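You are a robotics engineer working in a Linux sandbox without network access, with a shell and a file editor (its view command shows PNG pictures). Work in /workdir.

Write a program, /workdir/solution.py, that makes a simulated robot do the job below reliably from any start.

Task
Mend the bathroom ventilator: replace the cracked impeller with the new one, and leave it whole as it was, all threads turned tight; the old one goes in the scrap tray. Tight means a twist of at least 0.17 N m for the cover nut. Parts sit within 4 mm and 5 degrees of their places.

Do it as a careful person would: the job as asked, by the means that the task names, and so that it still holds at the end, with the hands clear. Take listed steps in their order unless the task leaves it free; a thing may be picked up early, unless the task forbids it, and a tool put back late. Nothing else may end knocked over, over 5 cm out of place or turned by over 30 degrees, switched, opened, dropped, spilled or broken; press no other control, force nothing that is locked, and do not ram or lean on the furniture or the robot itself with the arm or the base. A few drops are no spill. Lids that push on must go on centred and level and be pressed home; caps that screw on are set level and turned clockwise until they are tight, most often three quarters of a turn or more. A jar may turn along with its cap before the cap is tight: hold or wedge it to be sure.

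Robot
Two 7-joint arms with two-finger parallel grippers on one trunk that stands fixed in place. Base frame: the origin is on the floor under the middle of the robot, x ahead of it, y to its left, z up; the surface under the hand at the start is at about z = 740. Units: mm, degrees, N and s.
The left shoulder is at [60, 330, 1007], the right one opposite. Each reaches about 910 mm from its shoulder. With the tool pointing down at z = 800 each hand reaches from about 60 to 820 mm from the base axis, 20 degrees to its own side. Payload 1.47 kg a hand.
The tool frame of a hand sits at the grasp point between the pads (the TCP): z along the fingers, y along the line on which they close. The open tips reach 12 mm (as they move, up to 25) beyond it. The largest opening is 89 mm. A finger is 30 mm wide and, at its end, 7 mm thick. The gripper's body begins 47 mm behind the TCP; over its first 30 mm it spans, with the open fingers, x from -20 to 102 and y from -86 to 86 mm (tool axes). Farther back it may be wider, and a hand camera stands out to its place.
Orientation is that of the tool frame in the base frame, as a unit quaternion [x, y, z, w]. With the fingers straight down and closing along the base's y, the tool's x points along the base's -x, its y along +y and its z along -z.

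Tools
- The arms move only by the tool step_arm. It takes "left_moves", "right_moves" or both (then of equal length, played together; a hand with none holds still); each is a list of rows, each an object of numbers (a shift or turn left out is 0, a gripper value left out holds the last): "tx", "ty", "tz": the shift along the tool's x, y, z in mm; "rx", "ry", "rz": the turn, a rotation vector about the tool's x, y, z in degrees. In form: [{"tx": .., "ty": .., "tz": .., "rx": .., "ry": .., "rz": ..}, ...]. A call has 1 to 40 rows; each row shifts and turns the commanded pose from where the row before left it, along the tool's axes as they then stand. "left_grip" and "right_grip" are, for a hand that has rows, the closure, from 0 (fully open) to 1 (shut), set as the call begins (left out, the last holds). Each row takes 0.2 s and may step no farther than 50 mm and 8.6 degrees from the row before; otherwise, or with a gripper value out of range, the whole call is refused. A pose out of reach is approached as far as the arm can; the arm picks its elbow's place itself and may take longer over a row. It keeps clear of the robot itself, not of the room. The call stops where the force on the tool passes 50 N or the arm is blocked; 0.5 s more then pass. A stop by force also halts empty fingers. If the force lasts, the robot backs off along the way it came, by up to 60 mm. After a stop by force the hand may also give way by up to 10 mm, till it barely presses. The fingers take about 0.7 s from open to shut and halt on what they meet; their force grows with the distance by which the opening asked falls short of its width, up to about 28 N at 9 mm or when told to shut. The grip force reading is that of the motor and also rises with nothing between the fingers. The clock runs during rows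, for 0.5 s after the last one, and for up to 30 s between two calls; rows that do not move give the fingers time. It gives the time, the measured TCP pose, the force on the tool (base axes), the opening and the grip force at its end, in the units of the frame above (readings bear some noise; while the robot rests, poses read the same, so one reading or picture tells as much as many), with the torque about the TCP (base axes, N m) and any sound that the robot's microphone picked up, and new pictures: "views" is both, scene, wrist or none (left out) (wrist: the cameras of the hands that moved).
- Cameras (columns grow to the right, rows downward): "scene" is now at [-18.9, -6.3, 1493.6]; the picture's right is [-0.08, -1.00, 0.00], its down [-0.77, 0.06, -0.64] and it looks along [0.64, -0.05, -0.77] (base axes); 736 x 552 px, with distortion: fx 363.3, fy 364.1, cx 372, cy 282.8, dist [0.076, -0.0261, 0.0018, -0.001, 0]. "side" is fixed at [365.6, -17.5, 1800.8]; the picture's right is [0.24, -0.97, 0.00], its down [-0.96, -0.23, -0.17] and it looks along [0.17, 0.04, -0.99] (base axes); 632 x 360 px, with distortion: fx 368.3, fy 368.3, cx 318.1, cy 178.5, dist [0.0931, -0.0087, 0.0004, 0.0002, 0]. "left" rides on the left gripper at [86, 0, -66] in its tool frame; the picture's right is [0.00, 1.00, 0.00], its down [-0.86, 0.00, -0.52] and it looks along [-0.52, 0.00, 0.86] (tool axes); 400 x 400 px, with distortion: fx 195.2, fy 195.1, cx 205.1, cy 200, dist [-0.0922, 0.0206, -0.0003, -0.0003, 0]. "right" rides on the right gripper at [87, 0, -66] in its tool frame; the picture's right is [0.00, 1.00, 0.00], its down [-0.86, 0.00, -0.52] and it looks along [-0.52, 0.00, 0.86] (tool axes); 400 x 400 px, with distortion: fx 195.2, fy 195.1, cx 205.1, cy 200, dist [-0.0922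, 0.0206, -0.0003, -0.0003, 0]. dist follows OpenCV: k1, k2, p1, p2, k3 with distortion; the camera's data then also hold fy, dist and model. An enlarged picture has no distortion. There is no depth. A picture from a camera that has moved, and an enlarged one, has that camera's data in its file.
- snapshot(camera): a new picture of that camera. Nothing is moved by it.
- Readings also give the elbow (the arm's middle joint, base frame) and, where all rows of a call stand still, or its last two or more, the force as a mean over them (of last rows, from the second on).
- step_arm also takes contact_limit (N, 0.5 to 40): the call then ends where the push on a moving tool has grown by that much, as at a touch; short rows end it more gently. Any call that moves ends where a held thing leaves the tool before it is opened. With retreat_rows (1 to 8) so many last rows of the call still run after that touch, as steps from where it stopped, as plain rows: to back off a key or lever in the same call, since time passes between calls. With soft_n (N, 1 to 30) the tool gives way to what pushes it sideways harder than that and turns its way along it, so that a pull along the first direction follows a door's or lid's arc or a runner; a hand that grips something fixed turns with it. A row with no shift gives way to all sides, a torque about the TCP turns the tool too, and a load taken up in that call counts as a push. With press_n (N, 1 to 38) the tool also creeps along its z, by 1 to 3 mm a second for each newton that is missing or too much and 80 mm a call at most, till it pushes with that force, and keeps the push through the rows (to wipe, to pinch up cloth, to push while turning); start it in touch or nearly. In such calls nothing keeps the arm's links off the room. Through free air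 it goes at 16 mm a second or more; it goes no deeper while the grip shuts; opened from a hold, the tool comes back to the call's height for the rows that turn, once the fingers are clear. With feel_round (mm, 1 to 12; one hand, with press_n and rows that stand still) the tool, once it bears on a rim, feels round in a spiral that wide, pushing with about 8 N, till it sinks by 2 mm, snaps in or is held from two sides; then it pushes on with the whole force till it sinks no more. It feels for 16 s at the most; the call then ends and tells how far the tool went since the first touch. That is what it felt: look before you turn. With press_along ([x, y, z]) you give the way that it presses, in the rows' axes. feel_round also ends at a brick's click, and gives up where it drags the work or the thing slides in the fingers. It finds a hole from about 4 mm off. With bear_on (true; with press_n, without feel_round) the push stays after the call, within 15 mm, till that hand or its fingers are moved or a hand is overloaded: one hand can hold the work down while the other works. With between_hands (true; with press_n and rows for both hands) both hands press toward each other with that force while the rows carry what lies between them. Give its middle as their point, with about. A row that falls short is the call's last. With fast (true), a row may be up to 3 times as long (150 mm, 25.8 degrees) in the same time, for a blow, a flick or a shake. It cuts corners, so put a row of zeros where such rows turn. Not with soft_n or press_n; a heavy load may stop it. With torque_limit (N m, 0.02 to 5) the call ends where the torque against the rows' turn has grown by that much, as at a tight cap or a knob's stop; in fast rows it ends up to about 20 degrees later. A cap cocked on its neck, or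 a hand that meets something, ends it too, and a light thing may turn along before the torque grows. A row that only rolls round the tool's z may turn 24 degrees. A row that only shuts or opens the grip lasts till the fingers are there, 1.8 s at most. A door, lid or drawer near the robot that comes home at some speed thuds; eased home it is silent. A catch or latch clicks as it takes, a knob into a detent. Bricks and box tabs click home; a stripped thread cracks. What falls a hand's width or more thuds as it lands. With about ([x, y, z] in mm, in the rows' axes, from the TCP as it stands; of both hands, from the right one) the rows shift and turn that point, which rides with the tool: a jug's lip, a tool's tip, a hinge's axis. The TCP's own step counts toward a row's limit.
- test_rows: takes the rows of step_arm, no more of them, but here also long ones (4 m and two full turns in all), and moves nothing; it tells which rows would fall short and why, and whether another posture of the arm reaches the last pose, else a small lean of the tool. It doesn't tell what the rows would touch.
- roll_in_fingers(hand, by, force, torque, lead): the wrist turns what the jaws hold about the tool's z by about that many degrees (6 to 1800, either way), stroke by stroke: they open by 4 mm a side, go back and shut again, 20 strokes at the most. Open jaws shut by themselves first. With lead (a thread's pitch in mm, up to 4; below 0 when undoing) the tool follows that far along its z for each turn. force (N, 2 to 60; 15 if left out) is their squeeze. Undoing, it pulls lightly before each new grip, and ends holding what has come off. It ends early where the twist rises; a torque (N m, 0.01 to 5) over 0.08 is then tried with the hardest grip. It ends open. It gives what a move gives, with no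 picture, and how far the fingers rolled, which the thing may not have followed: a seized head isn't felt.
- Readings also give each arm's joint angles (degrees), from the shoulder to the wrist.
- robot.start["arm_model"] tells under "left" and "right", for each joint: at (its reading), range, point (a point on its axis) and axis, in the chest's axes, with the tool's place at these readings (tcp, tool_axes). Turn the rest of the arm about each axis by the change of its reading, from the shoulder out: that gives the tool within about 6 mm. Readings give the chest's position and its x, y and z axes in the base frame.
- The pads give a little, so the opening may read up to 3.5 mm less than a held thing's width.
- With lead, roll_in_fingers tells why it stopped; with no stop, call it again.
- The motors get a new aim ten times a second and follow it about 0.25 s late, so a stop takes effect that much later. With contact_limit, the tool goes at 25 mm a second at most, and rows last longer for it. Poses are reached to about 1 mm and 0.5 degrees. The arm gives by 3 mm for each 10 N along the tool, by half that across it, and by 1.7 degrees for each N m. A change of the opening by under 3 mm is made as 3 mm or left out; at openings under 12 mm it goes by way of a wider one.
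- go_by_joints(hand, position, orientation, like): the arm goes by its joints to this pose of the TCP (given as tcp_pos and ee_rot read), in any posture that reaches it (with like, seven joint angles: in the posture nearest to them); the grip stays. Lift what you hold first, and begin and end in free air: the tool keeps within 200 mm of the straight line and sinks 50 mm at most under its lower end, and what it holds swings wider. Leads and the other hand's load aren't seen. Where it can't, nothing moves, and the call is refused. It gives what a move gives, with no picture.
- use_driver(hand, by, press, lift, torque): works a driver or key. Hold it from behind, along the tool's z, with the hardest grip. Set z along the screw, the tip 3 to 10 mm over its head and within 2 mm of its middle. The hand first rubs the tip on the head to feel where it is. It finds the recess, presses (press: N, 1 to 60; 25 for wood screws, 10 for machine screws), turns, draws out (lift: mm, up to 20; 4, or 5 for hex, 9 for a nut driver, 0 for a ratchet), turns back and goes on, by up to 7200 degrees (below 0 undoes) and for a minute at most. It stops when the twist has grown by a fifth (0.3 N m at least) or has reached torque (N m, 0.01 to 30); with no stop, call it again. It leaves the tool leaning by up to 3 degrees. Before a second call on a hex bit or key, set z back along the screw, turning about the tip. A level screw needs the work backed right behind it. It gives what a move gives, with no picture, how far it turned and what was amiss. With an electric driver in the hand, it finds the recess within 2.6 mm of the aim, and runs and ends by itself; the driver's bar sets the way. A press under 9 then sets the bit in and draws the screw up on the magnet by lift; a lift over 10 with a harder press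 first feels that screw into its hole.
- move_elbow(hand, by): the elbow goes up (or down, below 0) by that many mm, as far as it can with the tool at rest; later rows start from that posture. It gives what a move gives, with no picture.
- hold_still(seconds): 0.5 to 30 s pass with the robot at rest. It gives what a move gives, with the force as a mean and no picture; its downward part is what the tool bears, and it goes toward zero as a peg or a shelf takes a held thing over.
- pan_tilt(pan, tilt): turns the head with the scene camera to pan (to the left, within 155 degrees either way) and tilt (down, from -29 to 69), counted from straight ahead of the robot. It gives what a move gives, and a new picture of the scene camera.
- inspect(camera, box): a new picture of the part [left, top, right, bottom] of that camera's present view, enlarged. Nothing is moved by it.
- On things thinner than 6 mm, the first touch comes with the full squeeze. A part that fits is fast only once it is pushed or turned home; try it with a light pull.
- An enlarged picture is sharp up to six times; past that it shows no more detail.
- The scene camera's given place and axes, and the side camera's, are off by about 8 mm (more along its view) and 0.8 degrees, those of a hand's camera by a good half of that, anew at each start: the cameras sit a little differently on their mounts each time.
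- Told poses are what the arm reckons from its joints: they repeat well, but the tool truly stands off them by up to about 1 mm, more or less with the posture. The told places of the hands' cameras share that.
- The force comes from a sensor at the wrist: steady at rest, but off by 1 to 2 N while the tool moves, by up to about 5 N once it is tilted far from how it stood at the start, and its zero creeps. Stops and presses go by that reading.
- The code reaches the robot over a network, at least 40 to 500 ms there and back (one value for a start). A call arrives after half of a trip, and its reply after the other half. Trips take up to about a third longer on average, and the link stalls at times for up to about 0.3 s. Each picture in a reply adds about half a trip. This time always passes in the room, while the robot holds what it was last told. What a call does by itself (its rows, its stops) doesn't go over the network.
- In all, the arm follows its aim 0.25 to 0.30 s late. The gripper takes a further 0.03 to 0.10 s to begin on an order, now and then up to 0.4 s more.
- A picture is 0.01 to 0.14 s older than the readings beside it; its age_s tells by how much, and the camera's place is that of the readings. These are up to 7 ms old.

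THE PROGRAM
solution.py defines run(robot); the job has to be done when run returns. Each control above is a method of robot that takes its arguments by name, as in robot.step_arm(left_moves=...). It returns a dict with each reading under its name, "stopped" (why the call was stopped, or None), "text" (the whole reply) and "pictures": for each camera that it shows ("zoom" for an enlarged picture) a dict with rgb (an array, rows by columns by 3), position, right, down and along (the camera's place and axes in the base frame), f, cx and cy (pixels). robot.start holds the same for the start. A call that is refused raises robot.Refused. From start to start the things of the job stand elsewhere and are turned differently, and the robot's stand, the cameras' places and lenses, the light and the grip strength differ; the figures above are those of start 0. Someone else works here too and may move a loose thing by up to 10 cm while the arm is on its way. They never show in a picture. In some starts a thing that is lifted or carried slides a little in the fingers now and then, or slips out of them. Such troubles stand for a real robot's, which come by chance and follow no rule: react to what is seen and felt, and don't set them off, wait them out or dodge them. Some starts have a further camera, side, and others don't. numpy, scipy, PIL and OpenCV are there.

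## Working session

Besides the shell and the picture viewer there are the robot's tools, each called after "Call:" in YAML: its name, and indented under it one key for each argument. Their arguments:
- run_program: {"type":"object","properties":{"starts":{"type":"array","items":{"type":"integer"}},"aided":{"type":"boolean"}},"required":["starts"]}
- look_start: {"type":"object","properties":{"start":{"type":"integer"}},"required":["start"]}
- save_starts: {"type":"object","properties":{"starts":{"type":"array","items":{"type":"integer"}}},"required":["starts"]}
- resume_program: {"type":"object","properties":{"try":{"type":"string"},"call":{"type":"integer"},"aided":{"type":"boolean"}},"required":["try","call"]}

Start 0 reads:
clock: 0.0
left_tcp_pos: [358.4, 158.0, 1122.7]
left_ee_rot: [0.0, 1.0, 0.001, 0.0]
left_contact_force: [0.3, 0.0, -0.1]
left_wrist_torque: [0.0, 0.05, 0.0]
left_gripper_width: 88.8
left_grip_force: 0.1
left_joint angles: [60.6, -27.3, -22.2, 115.0, -10.0, 90.6, -139.4]
left_elbow: [33.1, 419.0, 1289.9]
right_tcp_pos: [359.7, -154.5, 1105.2]
right_ee_rot: [-0.001, 1.0, 0.001, -0.002]
right_contact_force: [-0.2, -0.1, 0.1]
right_wrist_torque: [0.02, -0.02, 0.0]
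right_gripper_width: 88.8
right_grip_force: 0.1
right_joint angles: [43.9, -25.3, -10.3, 118.1, -4.2, 86.9, -145.3]
right_elbow: [10.2, -391.1, 1294.1]
chest position: [0.2, 0.2, 1007.0]
chest axes: [[1.0, 0.0, 0.0], [0.0, 1.0, 0.0], [0.0, 0.0, 1.0]]
head pan, tilt: [-4.4, 50.3]
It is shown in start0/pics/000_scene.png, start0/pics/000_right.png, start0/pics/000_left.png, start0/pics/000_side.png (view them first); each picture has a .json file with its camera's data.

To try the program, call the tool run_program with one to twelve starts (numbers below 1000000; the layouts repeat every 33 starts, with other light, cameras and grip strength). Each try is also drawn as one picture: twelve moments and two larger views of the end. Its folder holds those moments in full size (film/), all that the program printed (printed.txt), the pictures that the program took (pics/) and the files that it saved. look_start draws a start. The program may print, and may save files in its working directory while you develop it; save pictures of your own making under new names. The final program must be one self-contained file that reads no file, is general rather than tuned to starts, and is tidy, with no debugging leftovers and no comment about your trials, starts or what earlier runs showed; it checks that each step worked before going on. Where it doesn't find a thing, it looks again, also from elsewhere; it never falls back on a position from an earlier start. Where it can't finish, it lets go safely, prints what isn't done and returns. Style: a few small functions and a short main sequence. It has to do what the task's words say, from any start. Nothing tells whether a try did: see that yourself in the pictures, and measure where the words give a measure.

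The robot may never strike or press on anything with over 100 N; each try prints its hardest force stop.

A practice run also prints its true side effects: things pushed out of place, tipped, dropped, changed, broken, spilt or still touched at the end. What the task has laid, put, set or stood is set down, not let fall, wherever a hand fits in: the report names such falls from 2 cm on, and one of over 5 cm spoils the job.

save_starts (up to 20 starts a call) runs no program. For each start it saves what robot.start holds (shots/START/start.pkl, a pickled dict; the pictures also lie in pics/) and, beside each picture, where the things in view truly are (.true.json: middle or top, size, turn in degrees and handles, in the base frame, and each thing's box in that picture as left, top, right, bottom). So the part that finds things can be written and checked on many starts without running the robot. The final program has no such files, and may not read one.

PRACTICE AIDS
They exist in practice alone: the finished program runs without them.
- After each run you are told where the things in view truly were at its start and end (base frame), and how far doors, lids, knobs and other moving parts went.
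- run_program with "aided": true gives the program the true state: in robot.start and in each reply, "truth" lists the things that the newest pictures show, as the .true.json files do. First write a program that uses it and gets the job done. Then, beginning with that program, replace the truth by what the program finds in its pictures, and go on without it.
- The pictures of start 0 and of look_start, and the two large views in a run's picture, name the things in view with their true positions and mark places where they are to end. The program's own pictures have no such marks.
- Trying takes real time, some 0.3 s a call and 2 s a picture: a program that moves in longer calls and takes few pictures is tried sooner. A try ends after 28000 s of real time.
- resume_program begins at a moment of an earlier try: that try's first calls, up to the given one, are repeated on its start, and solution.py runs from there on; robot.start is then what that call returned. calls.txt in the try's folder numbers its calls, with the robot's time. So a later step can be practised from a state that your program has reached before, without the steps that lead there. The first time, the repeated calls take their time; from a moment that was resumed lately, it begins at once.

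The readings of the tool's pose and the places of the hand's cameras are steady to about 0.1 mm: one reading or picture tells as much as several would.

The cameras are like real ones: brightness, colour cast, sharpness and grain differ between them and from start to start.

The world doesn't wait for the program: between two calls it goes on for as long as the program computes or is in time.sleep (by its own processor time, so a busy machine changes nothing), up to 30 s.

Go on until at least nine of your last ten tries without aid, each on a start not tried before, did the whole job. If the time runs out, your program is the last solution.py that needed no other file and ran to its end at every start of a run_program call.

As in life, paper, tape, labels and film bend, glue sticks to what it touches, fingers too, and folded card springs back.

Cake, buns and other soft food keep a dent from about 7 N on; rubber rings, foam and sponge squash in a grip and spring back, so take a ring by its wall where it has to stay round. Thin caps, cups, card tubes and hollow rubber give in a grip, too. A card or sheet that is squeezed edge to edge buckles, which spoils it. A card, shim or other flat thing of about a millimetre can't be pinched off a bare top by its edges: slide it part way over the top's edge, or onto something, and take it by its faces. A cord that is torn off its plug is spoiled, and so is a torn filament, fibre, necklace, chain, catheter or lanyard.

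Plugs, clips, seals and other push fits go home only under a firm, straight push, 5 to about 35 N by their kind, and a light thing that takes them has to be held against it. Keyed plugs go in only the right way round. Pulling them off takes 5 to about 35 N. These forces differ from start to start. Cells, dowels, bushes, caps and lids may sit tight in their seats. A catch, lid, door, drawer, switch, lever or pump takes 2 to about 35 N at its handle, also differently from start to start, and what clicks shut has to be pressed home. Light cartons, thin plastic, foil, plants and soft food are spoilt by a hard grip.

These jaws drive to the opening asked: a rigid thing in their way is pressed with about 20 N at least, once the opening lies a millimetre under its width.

```bash
cd /workdir; ls -laR . | head -50; for f in start0/pics/*.json; do echo $f; cat $f; echo; done; nproc; free -g
```

```text
.:
total 16
drwxr-xr-x  4 agent agent 4096 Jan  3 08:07 .
drwxr-xr-x 22 root  root  4096 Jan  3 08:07 ..
drwxr-xr-x  2 agent agent 4096 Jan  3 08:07 pics
drwxr-xr-x  3 agent agent 4096 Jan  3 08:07 start0

./pics:
total 8
drwxr-xr-x 2 agent agent 4096 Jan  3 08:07 .
drwxr-xr-x 4 agent agent 4096 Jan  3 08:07 ..

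./start0:
total 12
drwxr-xr-x 3 agent agent 4096 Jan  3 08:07 .
drwxr-xr-x 4 agent agent 4096 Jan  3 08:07 ..
drwxr-xr-x 2 agent agent 4096 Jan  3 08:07 pics

./start0/pics:
total 1276
drwxr-xr-x 2 agent agent   4096 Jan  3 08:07 .
drwxr-xr-x 3 agent agent   4096 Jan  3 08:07 ..
-rw-r--r-- 1 agent agent    273 Jan  1  1970 000_left.json
-rw-r--r-- 1 agent agent 233460 Jan  1  1970 000_left.png
-rw-r--r-- 1 agent agent    273 Jan  1  1970 000_right.json
-rw-r--r-- 1 agent agent 243880 Jan  1  1970 000_right.png
-rw-r--r-- 1 agent agent    272 Jan  1  1970 000_scene.json
-rw-r--r-- 1 agent agent 477222 Jan  1  1970 000_scene.png
-rw-r--r-- 1 agent agent    274 Jan  1  1970 000_side.json
-rw-r--r-- 1 agent agent 323276 Jan  1  1970 000_side.png
start0/pics/000_left.json
{"position": [272.8, 158.2, 1188.1], "right": [-0.0011, 1.0, 0.0015], "down": [0.8563, 0.0002, 0.5166], "along": [0.5166, 0.0018, -0.8563], "f": 195.2, "cx": 205.1, "cy": 200.0, "fy": 195.1, "dist": [-0.0922, 0.0206, -0.0003, -0.0003, 0], "model": "radial", "age_s": 0.032}
start0/pics/000_right.json
{"position": [274.6, -154.2, 1170.7], "right": [-0.003, 1.0, 0.0021], "down": [0.8574, 0.0015, 0.5146], "along": [0.5145, 0.0034, -0.8574], "f": 195.2, "cx": 205.1, "cy": 200.0, "fy": 195.1, "dist": [-0.0922, 0.0206, -0.0003, -0.0003, 0], "model": "radial", "age_s": 0.032}
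start0/pics/000_scene.json
{"position": [-18.9, -6.3, 1493.6], "right": [-0.0763, -0.9971, 0.0], "down": [-0.7674, 0.0587, -0.6384], "along": [0.6366, -0.0487, -0.7697], "f": 363.3, "cx": 372.0, "cy": 282.8, "fy": 364.1, "dist": [0.076, -0.0261, 0.0018, -0.001, 0], "model": "radial", "age_s": 0.02}
start0/pics/000_side.json
{"position": [365.6, -17.5, 1800.8], "right": [0.2366, -0.9716, 0.0], "down": [-0.9574, -0.2331, -0.1705], "along": [0.1656, 0.0403, -0.9854], "f": 368.3, "cx": 318.1, "cy": 178.5, "fy": 368.3, "dist": [0.0931, -0.0087, 0.0004, 0.0002, 0], "model": "radial", "age_s": 0.066}
2
               total        used        free      shared  buff/cache   available
Mem:               3           0           3           0           0           3
Swap:              0           0           0
```

View /workdir/start0/pics/000_scene.png

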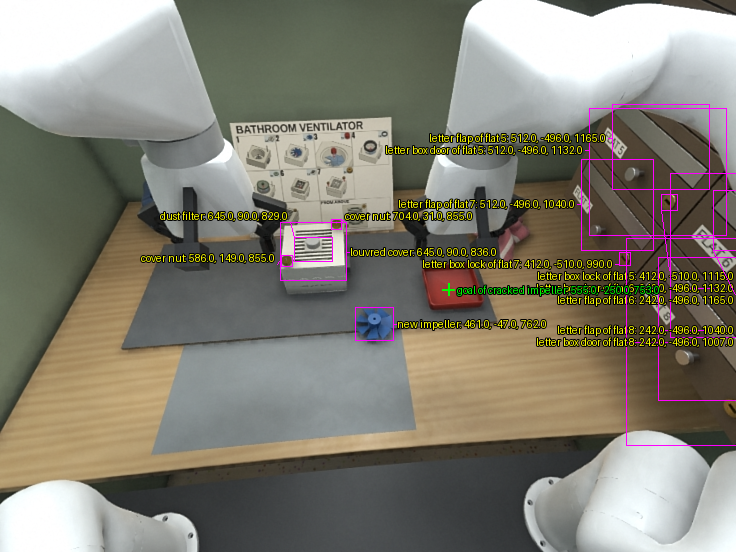

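View /workdir/start0/pics/000_right.png

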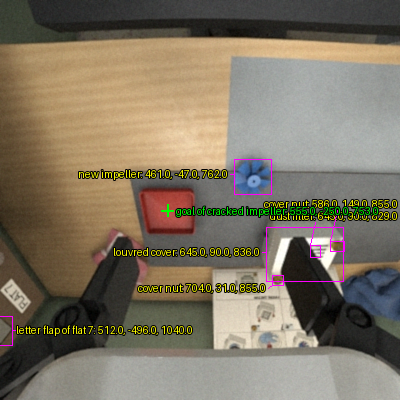

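View /workdir/start0/pics/000_left.png

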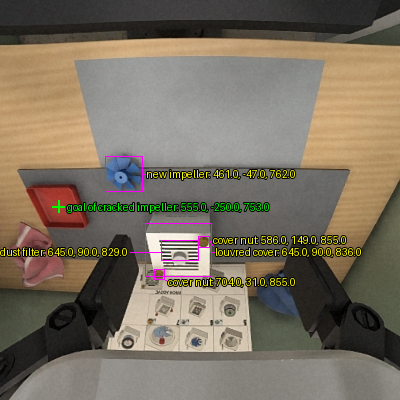

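View /workdir/start0/pics/000_side.png

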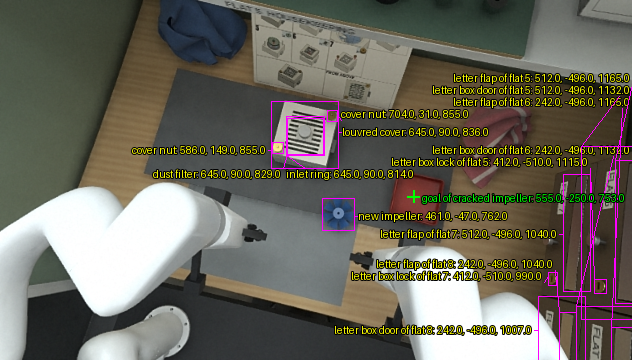

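Call:
save_starts:
  starts: [0,1,2,3,4,5,6,7,8,9,10,11,12,13,14,15,16,17,18,19]

```text
shots/0: start.pkl, pics/000_scene.true.json, pics/000_right.true.json, pics/000_left.true.json, pics/000_side.true.json
shots/1: start.pkl, pics/000_scene.true.json, pics/000_right.true.json, pics/000_left.true.json, pics/000_side.true.json
shots/2: start.pkl, pics/000_scene.true.json, pics/000_right.true.json, pics/000_left.true.json, pics/000_side.true.json
shots/3: start.pkl, pics/000_scene.true.json, pics/000_right.true.json, pics/000_left.true.json, pics/000_side.true.json
shots/4: start.pkl, pics/000_scene.true.json, pics/000_right.true.json, pics/000_left.true.json, pics/000_side.true.json
shots/5: start.pkl, pics/000_scene.true.json, pics/000_right.true.json, pics/000_left.true.json, pics/000_side.true.json
shots/6: start.pkl, pics/000_scene.true.json, pics/000_right.true.json, pics/000_left.true.json, pics/000_side.true.json
shots/7: start.pkl, pics/000_scene.true.json, pics/000_right.true.json, pics/000_left.true.json, pics/000_side.true.json
shots/8: start.pkl, pics/000_scene.true.json, pics/000_right.true.json, pics/000_left.true.json, pics/000_side.true.json
shots/9: start.pkl, pics/000_scene.true.json, pics/000_right.true.json, pics/000_left.true.json, pics/000_side.true.json
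shots/10: start.pkl, pics/000_scene.true.json, pics/000_right.true.json, pics/000_left.true.json, pics/000_side.true.json
shots/11: start.pkl, pics/000_scene.true.json, pics/000_right.true.json, pics/000_left.true.json, pics/000_side.true.json
shots/12: start.pkl, pics/000_scene.true.json, pics/000_right.true.json, pics/000_left.true.json, pics/000_side.true.json
shots/13: start.pkl, pics/000_scene.true.json, pics/000_right.true.json, pics/000_left.true.json, pics/000_side.true.json
shots/14: start.pkl, pics/000_scene.true.json, pics/000_right.true.json, pics/000_left.true.json, pics/000_side.true.json
shots/15: start.pkl, pics/000_scene.true.json, pics/000_right.true.json, pics/000_left.true.json, pics/000_side.true.json
shots/16: start.pkl, pics/000_scene.true.json, pics/000_right.true.json, pics/000_left.true.json, pics/000_side.true.json
shots/17: start.pkl, pics/000_scene.true.json, pics/000_right.true.json, pics/000_left.true.json, pics/000_side.true.json
shots/18: start.pkl, pics/000_scene.true.json, pics/000_right.true.json, pics/000_left.true.json, pics/000_side.true.json
shots/19: start.pkl, pics/000_scene.true.json, pics/000_right.true.json, pics/000_left.true.json, pics/000_side.true.json
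```

```bash
cd /workdir; cat > solution.py <<'E'
import numpy as np
from PIL import Image
def run(robot):
    print({k:(v if k not in('pictures',) else list(v)) for k,v in robot.start.items()})
    print(dir(robot))
    for i,b in enumerate([[225,110,400,240],[230,120,315,180],[310,115,395,175],[235,160,320,220],[310,160,395,235],[265,210,365,300],[345,295,405,350]]):
        r=robot.inspect(camera='scene',box=b)
        print(r['text'])
        print({k:v for k,v in r['pictures']['zoom'].items() if k!='rgb'}, r['pictures']['zoom']['rgb'].shape)
E
```

```text
(no output)
```

Call:
run_program:
  starts: [0]
  aided: true

```text
start 0: the program ran to its end; ended at 1 s after 7 calls; force stops 0; side effects: none; picture: runs/002_start0/film.png
truly, at the start (base frame, mm): new impeller middle [461.0, -47.0, 762.0], turned 14.0 degrees; inlet ring middle [645.0, 90.0, 814.0], turned -90.0 degrees; dust filter middle [645.0, 90.0, 829.0], turned -90.0 degrees; louvred cover middle [645.0, 90.0, 836.0], turned -90.0 degrees; cover nut middle [586.0, 149.0, 855.0], turned -90.0 degrees; cover nut middle [704.0, 31.0, 855.0], turned -90.0 degrees; scrap top [555.0, -250.0, 753.0], turned -90.0 degrees; letter box lock of flat 5 middle [412.0, -510.0, 1115.0], turned to 0.0 degrees (shut 0.0, open 90.0); letter box door of flat 6 middle [242.0, -496.0, 1132.0], turned to 0.0 degrees (shut 0.0, open 88.0); letter flap of flat 6 middle [242.0, -496.0, 1165.0], turned to -0.0 degrees (shut 0.0, open 80.0); letter flap of flat 8 middle [242.0, -496.0, 1040.0], turned to -0.0 degrees (shut 0.0, open 80.0); letter box door of flat 8 middle [242.0, -496.0, 1007.0], turned to 0.0 degrees (shut 0.0, open 88.0); letter box door of flat 5 middle [512.0, -496.0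, 1132.0], turned to 0.0 degrees (shut 0.0, open 88.0); letter box lock of flat 7 middle [412.0, -510.0, 990.0], turned to 0.0 degrees (shut 0.0, open 90.0); letter flap of flat 5 middle [512.0, -496.0, 1165.0], turned to -0.0 degrees (shut 0.0, open 80.0); letter flap of flat 7 middle [512.0, -496.0, 1040.0], turned to -0.0 degrees (shut 0.0, open 80.0)
truly, at the end (base frame, mm): new impeller middle [461.0, -47.0, 762.0], turned 14.0 degrees; inlet ring middle [645.0, 90.0, 814.0], turned -90.0 degrees; dust filter middle [645.0, 90.0, 829.0], turned -90.0 degrees; louvred cover middle [645.0, 90.0, 836.0], turned -90.0 degrees; cover nut middle [586.0, 149.0, 855.0], turned -90.0 degrees; cover nut middle [704.0, 31.0, 855.0], turned -90.0 degrees; scrap top [555.0, -250.0, 753.0], turned -90.0 degrees; letter box lock of flat 5 middle [412.0, -510.0, 1115.0], turned to 0.0 degrees (shut 0.0, open 90.0); letter box door of flat 6 middle [242.0, -496.0, 1132.0], turned to 0.0 degrees (shut 0.0, open 88.0); letter flap of flat 6 middle [242.0, -496.0, 1165.0], turned to -0.0 degrees (shut 0.0, open 80.0); letter flap of flat 8 middle [242.0, -496.0, 1040.0], turned to -0.0 degrees (shut 0.0, open 80.0); letter box door of flat 8 middle [242.0, -496.0, 1007.0], turned to 0.0 degrees (shut 0.0, open 88.0); letter box door of flat 5 middle [512.0, -496.0, 1132.0], turned to 0.0 degrees (shut 0.0, open 88.0); letter box lock of flat 7 middle [412.0, -510.0, 990.0], turned to 0.0 degrees (shut 0.0, open 90.0); letter flap of flat 5 middle [512.0, -496.0, 1165.0], turned to -0.0 degrees (shut 0.0, open 80.0); letter flap of flat 7 middle [512.0, -496.0, 1040.0], turned to -0.0 degrees (shut 0.0, open 80.0)
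truly, parts that move: letter box lock of flat 5 turns from 0 (shut) to 90 (open) degrees: 0 at the start, 0 to 0 on the way, 0 at the end; letter box door of flat 6 turns from 0 (shut) to 88 (open) degrees: 0 at the start, 0 to 0 on the way, 0 at the end; letter flap of flat 6 turns from 0 (shut) to 80 (open) degrees: -0 at the start, -0 to -0 on the way, -0 at the end; letter flap of flat 8 turns from 0 (shut) to 80 (open) degrees: -0 at the start, -0 to -0 on the way, -0 at the end; letter box door of flat 8 turns from 0 (shut) to 88 (open) degrees: 0 at the start, 0 to 0 on the way, 0 at the end; letter box door of flat 5 turns from 0 (shut) to 88 (open) degrees: 0 at the start, 0 to 0 on the way, 0 at the end; letter box lock of flat 7 turns from 0 (shut) to 90 (open) degrees: 0 at the start, 0 to 0 on the way, 0 at the end; letter flap of flat 5 turns from 0 (shut) to 80 (open) degrees: -0 at the start, -0 to -0 on the way, -0 at the end
delattr__', '__dict__', '__dir__', '__doc__', '__eq__', '__firstlineno__', '__format__', '__ge__', '__getattr__', '__getattribute__', '__getstate__', '__gt__', '__hash__', '__init__', '__init_subclass__', '__le__', '__lt__', '__module__', '__ne__', '__new__', '__reduce__', '__reduce_ex__', '__repr__', '__setattr__', '__sizeof__', '__static_attributes__', '__str__', '__subclasshook__', '__weakref__', '_answer', '_n', 'start']
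4.25 times; it has an f, cx and cy of its own
{'position': array([ -18.9,   -6.3, 1493.6]), 'right': array([-0.0763, -0.9971,  0.    ]), 'down': array([-0.7674,  0.0587, -0.6384]), 'along': array([ 0.6366, -0.0487, -0.7697]), 'f': 1544.8, 'cx': 617.0, 'cy': 726.9, 'age_s': 0.043} (550, 736, 3)
8.81 times; it has an f, cx and cy of its own
{'position': array([ -18.9,   -6.3, 1493.6]), 'right': array([-0.0763, -0.9971,  0.    ]), 'down': array([-0.7674,  0.0587, -0.6384]), 'along': array([ 0.6366, -0.0487, -0.7697]), 'f': 3199.3, 'cx': 1230.5, 'cy': 1426.4, 'age_s': 0.037} (550, 736, 3)
8.72 times; it has an f, cx and cy of its own
{'position': array([ -18.9,   -6.3, 1493.6]), 'right': array([-0.0763, -0.9971,  0.    ]), 'down': array([-0.7674,  0.0587, -0.6384]), 'along': array([ 0.6366, -0.0487, -0.7697]), 'f': 3168.9, 'cx': 536.0, 'cy': 1462.3, 'age_s': 0.02} (550, 736, 3)
8.79 times; it has an f, cx and cy of its own
{'position': array([ -18.9,   -6.3, 1493.6]), 'right': array([-0.0763, -0.9971,  0.    ]), 'down': array([-0.7674,  0.0587, -0.6384]), 'along': array([ 0.6366, -0.0487, -0.7697]), 'f': 3193.1, 'cx': 1188.8, 'cy': 1081.9, 'age_s': 0.024} (550, 736, 3)
7.43 times; it has an f, cx and cy of its own
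{'position': array([ -18.9,   -6.3, 1493.6]), 'right': array([-0.0763, -0.9971,  0.    ]), 'down': array([-0.7674,  0.0587, -0.6384]), 'along': array([ 0.6366, -0.0487, -0.7697]), 'f': 2697.7, 'cx': 511.9, 'cy': 903.7, 'age_s': 0.041} (550, 736, 3)
6.14 times; it has an f, cx and cy of its own
{'position': array([ -18.9,   -6.3, 1493.6]), 'right': array([-0.0763, -0.9971,  0.    ]), 'down': array([-0.7674,  0.0587, -0.6384]), 'along': array([ 0.6366, -0.0487, -0.7697]), 'f': 2230.0, 'cx': 715.4, 'cy': 445.0, 'age_s': 0.021} (550, 736, 3)
10.07 times; it has an f, cx and cy of its own
{'position': array([ -18.9,   -6.3, 1493.6]), 'right': array([-0.0763, -0.9971,  0.    ]), 'down': array([-0.7674,  0.0587, -0.6384]), 'along': array([ 0.6366, -0.0487, -0.7697]), 'f': 3658.9, 'cx': 337.7, 'cy': -122.7, 'age_s': 0.024} (550, 736, 3)
```

```bash
cd /workdir; ls -R runs/002_start0 | head -60; cat runs/002_start0/printed.txt | head -c 9000; echo; cat shots/0/pics/000_scene.true.json
```

```text
runs/002_start0:
calls.txt
film
film.png
pics
printed.txt
solution.py

runs/002_start0/film:
00_0s.png
01_0s.png
02_0s.png
03_0s.png
04_0s.png
05_0s.png
06_1s.png
07_1s.png
08_1s.png
09_1s.png
10_1s.png
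11_1s.png

runs/002_start0/pics:
000_left.json
000_left.png
000_right.json
000_right.png
000_scene.json
000_scene.png
000_side.json
000_side.png
001_zoom.json
001_zoom.png
002_zoom.json
002_zoom.png
003_zoom.json
003_zoom.png
004_zoom.json
004_zoom.png
005_zoom.json
005_zoom.png
006_zoom.json
006_zoom.png
007_zoom.json
007_zoom.png
{'stopped': None, 'text': 'clock: 0.0\nleft_tcp_pos: [358.4, 158.0, 1122.7]\nleft_ee_rot: [0.0, 1.0, 0.001, 0.0]\nleft_contact_force: [0.3, 0.0, -0.1]\nleft_wrist_torque: [0.0, 0.05, 0.0]\nleft_gripper_width: 88.8\nleft_grip_force: 0.1\nleft_joint angles: [60.6, -27.3, -22.2, 115.0, -10.0, 90.6, -139.4]\nleft_elbow: [33.1, 419.0, 1289.9]\nright_tcp_pos: [359.7, -154.5, 1105.2]\nright_ee_rot: [-0.001, 1.0, 0.001, -0.002]\nright_contact_force: [-0.2, -0.1, 0.1]\nright_wrist_torque: [0.02, -0.02, 0.0]\nright_gripper_width: 88.8\nright_grip_force: 0.1\nright_joint angles: [43.9, -25.3, -10.3, 118.1, -4.2, 86.9, -145.3]\nright_elbow: [10.2, -391.1, 1294.1]\nchest position: [0.2, 0.2, 1007.0]\nchest axes: [[1.0, 0.0, 0.0], [0.0, 1.0, 0.0], [0.0, 0.0, 1.0]]\nhead pan, tilt: [-4.4, 50.3]', 'clock': 0.0, 'left_tcp_pos': [358.4, 158.0, 1122.7], 'left_ee_rot': [0.0, 1.0, 0.001, 0.0], 'left_contact_force': [0.3, 0.0, -0.1], 'left_wrist_torque': [0.0, 0.05, 0.0], 'left_gripper_width': 88.8, 'left_grip_force': 0.1, 'left_joint angles': [60.6, -27.3, -22.2, 115.0, -10.0, 90.6, -139.4], 'left_elbow': [33.1, 419.0, 1289.9], 'right_tcp_pos': [359.7, -154.5, 1105.2], 'right_ee_rot': [-0.001, 1.0, 0.001, -0.002], 'right_contact_force': [-0.2, -0.1, 0.1], 'right_wrist_torque': [0.02, -0.02, 0.0], 'right_gripper_width': 88.8, 'right_grip_force': 0.1, 'right_joint angles': [43.9, -25.3, -10.3, 118.1, -4.2, 86.9, -145.3], 'right_elbow': [10.2, -391.1, 1294.1], 'chest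 position': [0.2, 0.2, 1007.0], 'chest axes': [[1.0, 0.0, 0.0], [0.0, 1.0, 0.0], [0.0, 0.0, 1.0]], 'head pan, tilt': [-4.4, 50.3], 'truth': [{'name': 'new impeller', 'centre': [461.0, -47.0, 762.0], 'size': [87.0, 89.0, 26.0], 'yaw': 14.0, 'tilt': 0, 'foot_top_z': [749.0, 775.0]}, {'name': 'inlet ring', 'centre': [645.0, 90.0, 814.0], 'size': [112.0, 112.0, 18.0], 'yaw': -90.0, 'tilt': 0, 'foot_top_z': [805.0, 823.0]}, {'name': 'dust filter', 'centre': [645.0, 90.0, 829.0], 'size': [102.0, 102.0, 20.0], 'yaw': -90.0, 'tilt': 0, 'foot_top_z': [819.0, 839.0]}, {'name': 'louvred cover', 'centre': [645.0, 90.0, 836.0], 'size': [150.0, 150.0, 54.0], 'yaw': -90.0, 'tilt': 0, 'foot_top_z': [809.0, 863.0]}, {'name': 'cover nut', 'centre': [586.0, 149.0, 855.0], 'size': [25.0, 24.0, 16.0], 'yaw': -90.0, 'tilt': 0, 'foot_top_z': [847.0, 863.0]}, {'name': 'cover nut', 'centre': [704.0, 31.0, 855.0], 'size': [25.0, 24.0, 16.0], 'yaw': -90.0, 'tilt': 0, 'foot_top_z': [847.0, 863.0]}, {'name': 'scrap', 'top': [555.0, -250.0, 753.0], 'size': [124.0, 124.0], 'yaw': -90.0}, {'name': 'letter box lock of flat 5', 'centre': [412.0, -510.0, 1115.0], 'handles': [[414.0, -492.0, 1115.0]], 'moves': 'turns', 'axis': [0.0, -1.0, 0.0], 'pivot': [414.0, -495.0, 1115.0], 'now': 0.0, 'shut_open': [0.0, 90.0]}, {'name': 'letter box door of flat 6', 'centre': [242.0, -496.0, 1132.0], 'handles': [[219.0, -477.0, 1115.0]], 'moves': 'turns', 'axis': [0.0, 0.0, -1.0], 'pivot': [375.0, -495.0, 1079.0], 'now': 0.0, 'shut_open': [0.0, 88.0]}, {'name': 'letter flap of flat 6', 'centre': [242.0, -496.0, 1165.0], 'handles': [[242.0, -495.0, 1159.0]], 'moves': 'turns', 'axis': [-1.0, 0.0, 0.0], 'pivot': [375.0, -496.0, 1179.0], 'now': -0.0, 'shut_open': [0.0, 80.0]}, {'name': 'letter flap of flat 8', 'centre': [242.0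, -496.0, 1040.0], 'handles': [[242.0, -495.0, 1034.0]], 'moves': 'turns', 'axis': [-1.0, 0.0, 0.0], 'pivot': [375.0, -496.0, 1054.0], 'now': -0.0, 'shut_open': [0.0, 80.0]}, {'name': 'letter box door of flat 8', 'centre': [242.0, -496.0, 1007.0], 'handles': [[219.0, -477.0, 990.0]], 'moves': 'turns', 'axis': [0.0, 0.0, -1.0], 'pivot': [375.0, -495.0, 954.0], 'now': 0.0, 'shut_open': [0.0, 88.0]}, {'name': 'letter box door of flat 5', 'centre': [512.0, -496.0, 1132.0], 'handles': [[489.0, -477.0, 1115.0]], 'moves': 'turns', 'axis': [0.0, 0.0, -1.0], 'pivot': [645.0, -495.0, 1079.0], 'now': 0.0, 'shut_open': [0.0, 88.0]}, {'name': 'letter box lock of flat 7', 'centre': [412.0, -510.0, 990.0], 'handles': [[414.0, -492.0, 990.0]], 'moves': 'turns', 'axis': [0.0, -1.0, 0.0], 'pivot': [414.0, -495.0, 990.0], 'now': 0.0, 'shut_open': [0.0, 90.0]}, {'name': 'letter flap of flat 5', 'centre': [512.0, -496.0, 1165.0], 'handles': [[512.0, -495.0, 1159.0]], 'moves': 'turns', 'axis': [-1.0, 0.0, 0.0], 'pivot': [645.0, -496.0, 1179.0], 'now': -0.0, 'shut_open': [0.0, 80.0]}, {'name': 'letter flap of flat 7', 'centre': [512.0, -496.0, 1040.0], 'handles': [[512.0, -495.0, 1034.0]], 'moves': 'turns', 'axis': [-1.0, 0.0, 0.0], 'pivot': [645.0, -496.0, 1054.0], 'now': -0.0, 'shut_open': [0.0, 80.0]}], 'pictures': ['scene', 'right', 'left', 'side'], 'arm_model': {'left': {'at': [60.65, -27.31, -22.23, 114.97, -10.02, 90.64, -139.41], 'range': [[-175.0, 175.0], [-116.0, 118.0], [-175.0, 175.0], [-3.0, 181.0], [-175.0, 175.0], [-95.0, 178.0], [-175.0, 175.0]], 'point': [[60.0, 330.0, 0.0], [60.0, 330.0, 0.0], [-5.9, 447.2, 260.3], [32.6, 419.3, 282.6], [300.8, 207.2, 362.4], [300.8, 207.2, 362.4], [358.5, 157.8, 265.3]], 'axis': [[0.0, 0.0, -1.0], [0.8716, 0.4902, 0.0], [0.2249, -0.3999, -0.8885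], [0.6421, 0.7467, -0.1736], [-0.7594, 0.6506, -0.0099], [0.6506, 0.7594, 0.0004], [0.0007, -0.0011, 1.0]], 'slides': [False, False, False, False, False, False, False], 'tcp': [358.4, 158.0, 115.5], 'tool_axes': [[-1.0, 0.0001, 0.0007], [0.0001, 1.0, 0.0011], [-0.0007, 0.0011, -1.0]]}, 'right': {'at': [43.9, -25.25, -10.29, 118.13, -4.21, 86.86, -145.28], 'range': [[-175.0, 175.0], [-116.0, 118.0], [-175.0, 175.0], [-3.0, 181.0], [-175.0, 175.0], [-95.0, 178.0], [-175.0, 175.0]], 'point': [[60.0, -330.0, 0.0], [60.0, -330.0, 0.0], [-30.1, -416.7, 265.0], [10.1, -391.0, 287.0], [297.8, -198.2, 344.9], [297.8, -198.2, 344.9], [359.9, -154.6, 247.8]], 'axis': [[0.0, 0.0, 1.0], [-0.6934, 0.7205, 0.0], [-0.3074, -0.2958, 0.9044], [-0.5658, 0.821, 0.0762], [0.8197, 0.5701, -0.0563], [-0.5709, 0.8211, 0.003], [-0.0029, 0.0016, -1.0]], 'slides': [False, False, False, False, False, False, False], 'tcp': [359.5, -154.4, 98.0], 'tool_axes': [[-1.0, -0.0016, 0.0029], [-0.0016, 1.0, 0.0016], [-0.0029, 0.0016, -1.0]]}}}
['Refused', '__class__', '__copy__', '__deepcopy__', '__delattr__', '__dict__', '__dir__', '__doc__', '__eq__', '__firstlineno__', '__format__', '__ge__', '__getattr__', '__getattribute__', '__getstate__', '__gt__', '__hash__', '__init__', '__init_subclass__', '__le__', '__lt__', '__module__', '__ne__', '__new__', '__reduce__', '__reduce_ex__', '__repr__', '__setattr__', '__sizeof__', '__static_attributes__', '__str__', '__subclasshook__', '__weakref__', '_answer', '_n', 'start']
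4.25 times; it has an f, cx and cy of its own
{'position': array([ -18.9,   -6.3, 1493.6]), 'right': array([-0.0763, -0.9971,  0.    ]), 'down': array([-0.7674,  0.0587, -0.6384]), 'along': array([ 0.6366, -0.0487, -0.7697]), 'f': 1544.8, 'cx': 617.0, 'cy': 726.9, 'age_s': 0.043} (550, 736, 3)
8.81 times; it has an f, cx and cy of its own
{'position': array([ -18.9,   -6.3, 1493.6]), 'right': array([-0.0763, -0.9971,  0.    ]), 'down': array([-0.7674,  0.0587, -0.6384]), 'along': array([ 0.6366, -0.0487, -0.7697]), 'f': 3199.3, 'cx': 1230.5, 'cy': 1426.4, 'age_s': 0.037} (550, 736, 3)
8.72 times; it has an f, cx and cy of its own
{'position': array([ -18.9,   -6.3, 1493.6]), 'right': array([-0.0763, -0.9971,  0.    ]), 'down': array([-0.7674,  0.0587, -0.6384]), 'along': array([ 0.6366, -0.0487, -0.7697]), 'f': 3168.9, 'cx': 536.0, 'cy': 1462.3, 'age_s': 0.02} (550, 736, 3)
8.79 times; it has an f, cx and cy of its own
{'position': array([ -18.9,   -6.3, 1493.6]), 'right': array([-0.0763, -0.9971,  0.    ]), 'down': array([-0.7674,  0.0587, -0.6384]), 'along': array([ 0.6366, -0.0487, -0.7697]), 'f': 3193.1, 'cx': 1188.8, 'cy': 1081.9, 'age_s': 0.024} (550, 736, 3)
7.43 times; it has an f, cx and cy of its own
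{'position': array([ -18.9,   -6.3, 1493.6]), 'right': array([-0.0763, -0.9971,  0.    ]), 'down': array([-0.7674,  0.0587, -0.6384]), 'along': array([ 0.6366, -0.0487, -0.7697]), 'f': 2697.7, 'cx': 511.9, 'cy': 903.7, 'age_s': 0.041} (550, 736, 3)
6.14 times; it has an f, cx and cy of its own
{'position': array([ -18.9,   -6.3, 1493.6]), 'right': array([-0.0763, -0.9971,  0.    ]), 'down': array([-0.7674,  0.0587, -0.6384]), 'along': array([ 0.6366, -0.0487, -0.7697]), 'f': 2230.0, 'cx': 715.4, 'cy': 445.0, 'age_s': 0.021} (550, 736, 3)
10.07 times; it has an f, cx and cy of its own
{'position': array([ -18.9,   -6.3, 1493.6]), 'right': array([-0.0763, -0.9971,  0.    ]), 'down': array([-0.7674,  0.0587, -0.6384]), 'along': array([ 0.6366, -0.0487, -0.7697]), 'f': 3658.9, 'cx': 337.7, 'cy': -122.7, 'age_s': 0.024} (550, 736, 3)

{"time_s": 0.0, "things": [{"name": "new impeller", "centre": [461.0, -47.0, 762.0], "size": [87.0, 89.0, 26.0], "yaw": 14.0, "tilt": 0, "foot_top_z": [749.0, 775.0], "box": [355, 307, 393, 340]}, {"name": "inlet ring", "centre": [645.0, 90.0, 814.0], "size": [112.0, 112.0, 18.0], "yaw": -90.0, "tilt": 0, "foot_top_z": [805.0, 823.0]}, {"name": "dust filter", "centre": [645.0, 90.0, 829.0], "size": [102.0, 102.0, 20.0], "yaw": -90.0, "tilt": 0, "foot_top_z": [819.0, 839.0], "box": [294, 237, 332, 261]}, {"name": "louvred cover", "centre": [645.0, 90.0, 836.0], "size": [150.0, 150.0, 54.0], "yaw": -90.0, "tilt": 0, "foot_top_z": [809.0, 863.0], "box": [280, 222, 346, 280]}, {"name": "cover nut", "centre": [586.0, 149.0, 855.0], "size": [25.0, 24.0, 16.0], "yaw": -90.0, "tilt": 0, "foot_top_z": [847.0, 863.0], "box": [281, 255, 292, 266]}, {"name": "cover nut", "centre": [704.0, 31.0, 855.0], "size": [25.0, 24.0, 16.0], "yaw": -90.0, "tilt": 0, "foot_top_z":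 [847.0, 863.0], "box": [331, 219, 341, 229]}, {"name": "scrap", "top": [555.0, -250.0, 753.0], "size": [124.0, 124.0], "yaw": -90.0}, {"name": "letter box lock of flat 5", "centre": [412.0, -510.0, 1115.0], "handles": [[414.0, -492.0, 1115.0]], "moves": "turns", "axis": [0.0, -1.0, 0.0], "pivot": [414.0, -495.0, 1115.0], "now": 0.0, "shut_open": [0.0, 90.0], "box": [661, 194, 677, 210]}, {"name": "letter box door of flat 6", "centre": [242.0, -496.0, 1132.0], "handles": [[219.0, -477.0, 1115.0]], "moves": "turns", "axis": [0.0, 0.0, -1.0], "pivot": [375.0, -495.0, 1079.0], "now": 0.0, "shut_open": [0.0, 88.0], "box": [670, 173, 758, 337]}, {"name": "letter flap of flat 6", "centre": [242.0, -496.0, 1165.0], "handles": [[242.0, -495.0, 1159.0]], "moves": "turns", "axis": [-1.0, 0.0, 0.0], "pivot": [375.0, -496.0, 1179.0], "now": -0.0, "shut_open": [0.0, 80.0], "box": [713, 190, 758, 250]}, {"name": "letter flap of flat 8", "centre": [242.0, -496.0, 1040.0], "handles": [[242.0, -495.0, 1034.0]], "moves": "turns", "axis": [-1.0, 0.0, 0.0], "pivot": [375.0, -496.0, 1054.0], "now": -0.0, "shut_open": [0.0, 80.0], "box": [658, 257, 759, 400]}, {"name": "letter box door of flat 8", "centre": [242.0, -496.0, 1007.0], "handles": [[219.0, -477.0, 990.0]], "moves": "turns", "axis": [0.0, 0.0, -1.0], "pivot": [375.0, -495.0, 954.0], "now": 0.0, "shut_open": [0.0, 88.0], "box": [626, 238, 760, 445]}, {"name": "letter box door of flat 5", "centre": [512.0, -496.0, 1132.0], "handles": [[489.0, -477.0, 1115.0]], "moves": "turns", "axis": [0.0, 0.0, -1.0], "pivot": [645.0, -495.0, 1079.0], "now": 0.0, "shut_open": [0.0, 88.0], "box": [589, 108, 726, 235]}, {"name": "letter box lock of flat 7", "centre": [412.0, -510.0, 990.0], "handles": [[414.0, -492.0, 990.0]], "moves": "turns", "axis":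 [0.0, -1.0, 0.0], "pivot": [414.0, -495.0, 990.0], "now": 0.0, "shut_open": [0.0, 90.0], "box": [619, 252, 630, 265]}, {"name": "letter flap of flat 5", "centre": [512.0, -496.0, 1165.0], "handles": [[512.0, -495.0, 1159.0]], "moves": "turns", "axis": [-1.0, 0.0, 0.0], "pivot": [645.0, -496.0, 1179.0], "now": -0.0, "shut_open": [0.0, 80.0], "box": [612, 104, 709, 189]}, {"name": "letter flap of flat 7", "centre": [512.0, -496.0, 1040.0], "handles": [[512.0, -495.0, 1034.0]], "moves": "turns", "axis": [-1.0, 0.0, 0.0], "pivot": [645.0, -496.0, 1054.0], "now": -0.0, "shut_open": [0.0, 80.0], "box": [581, 159, 653, 250]}]}
```

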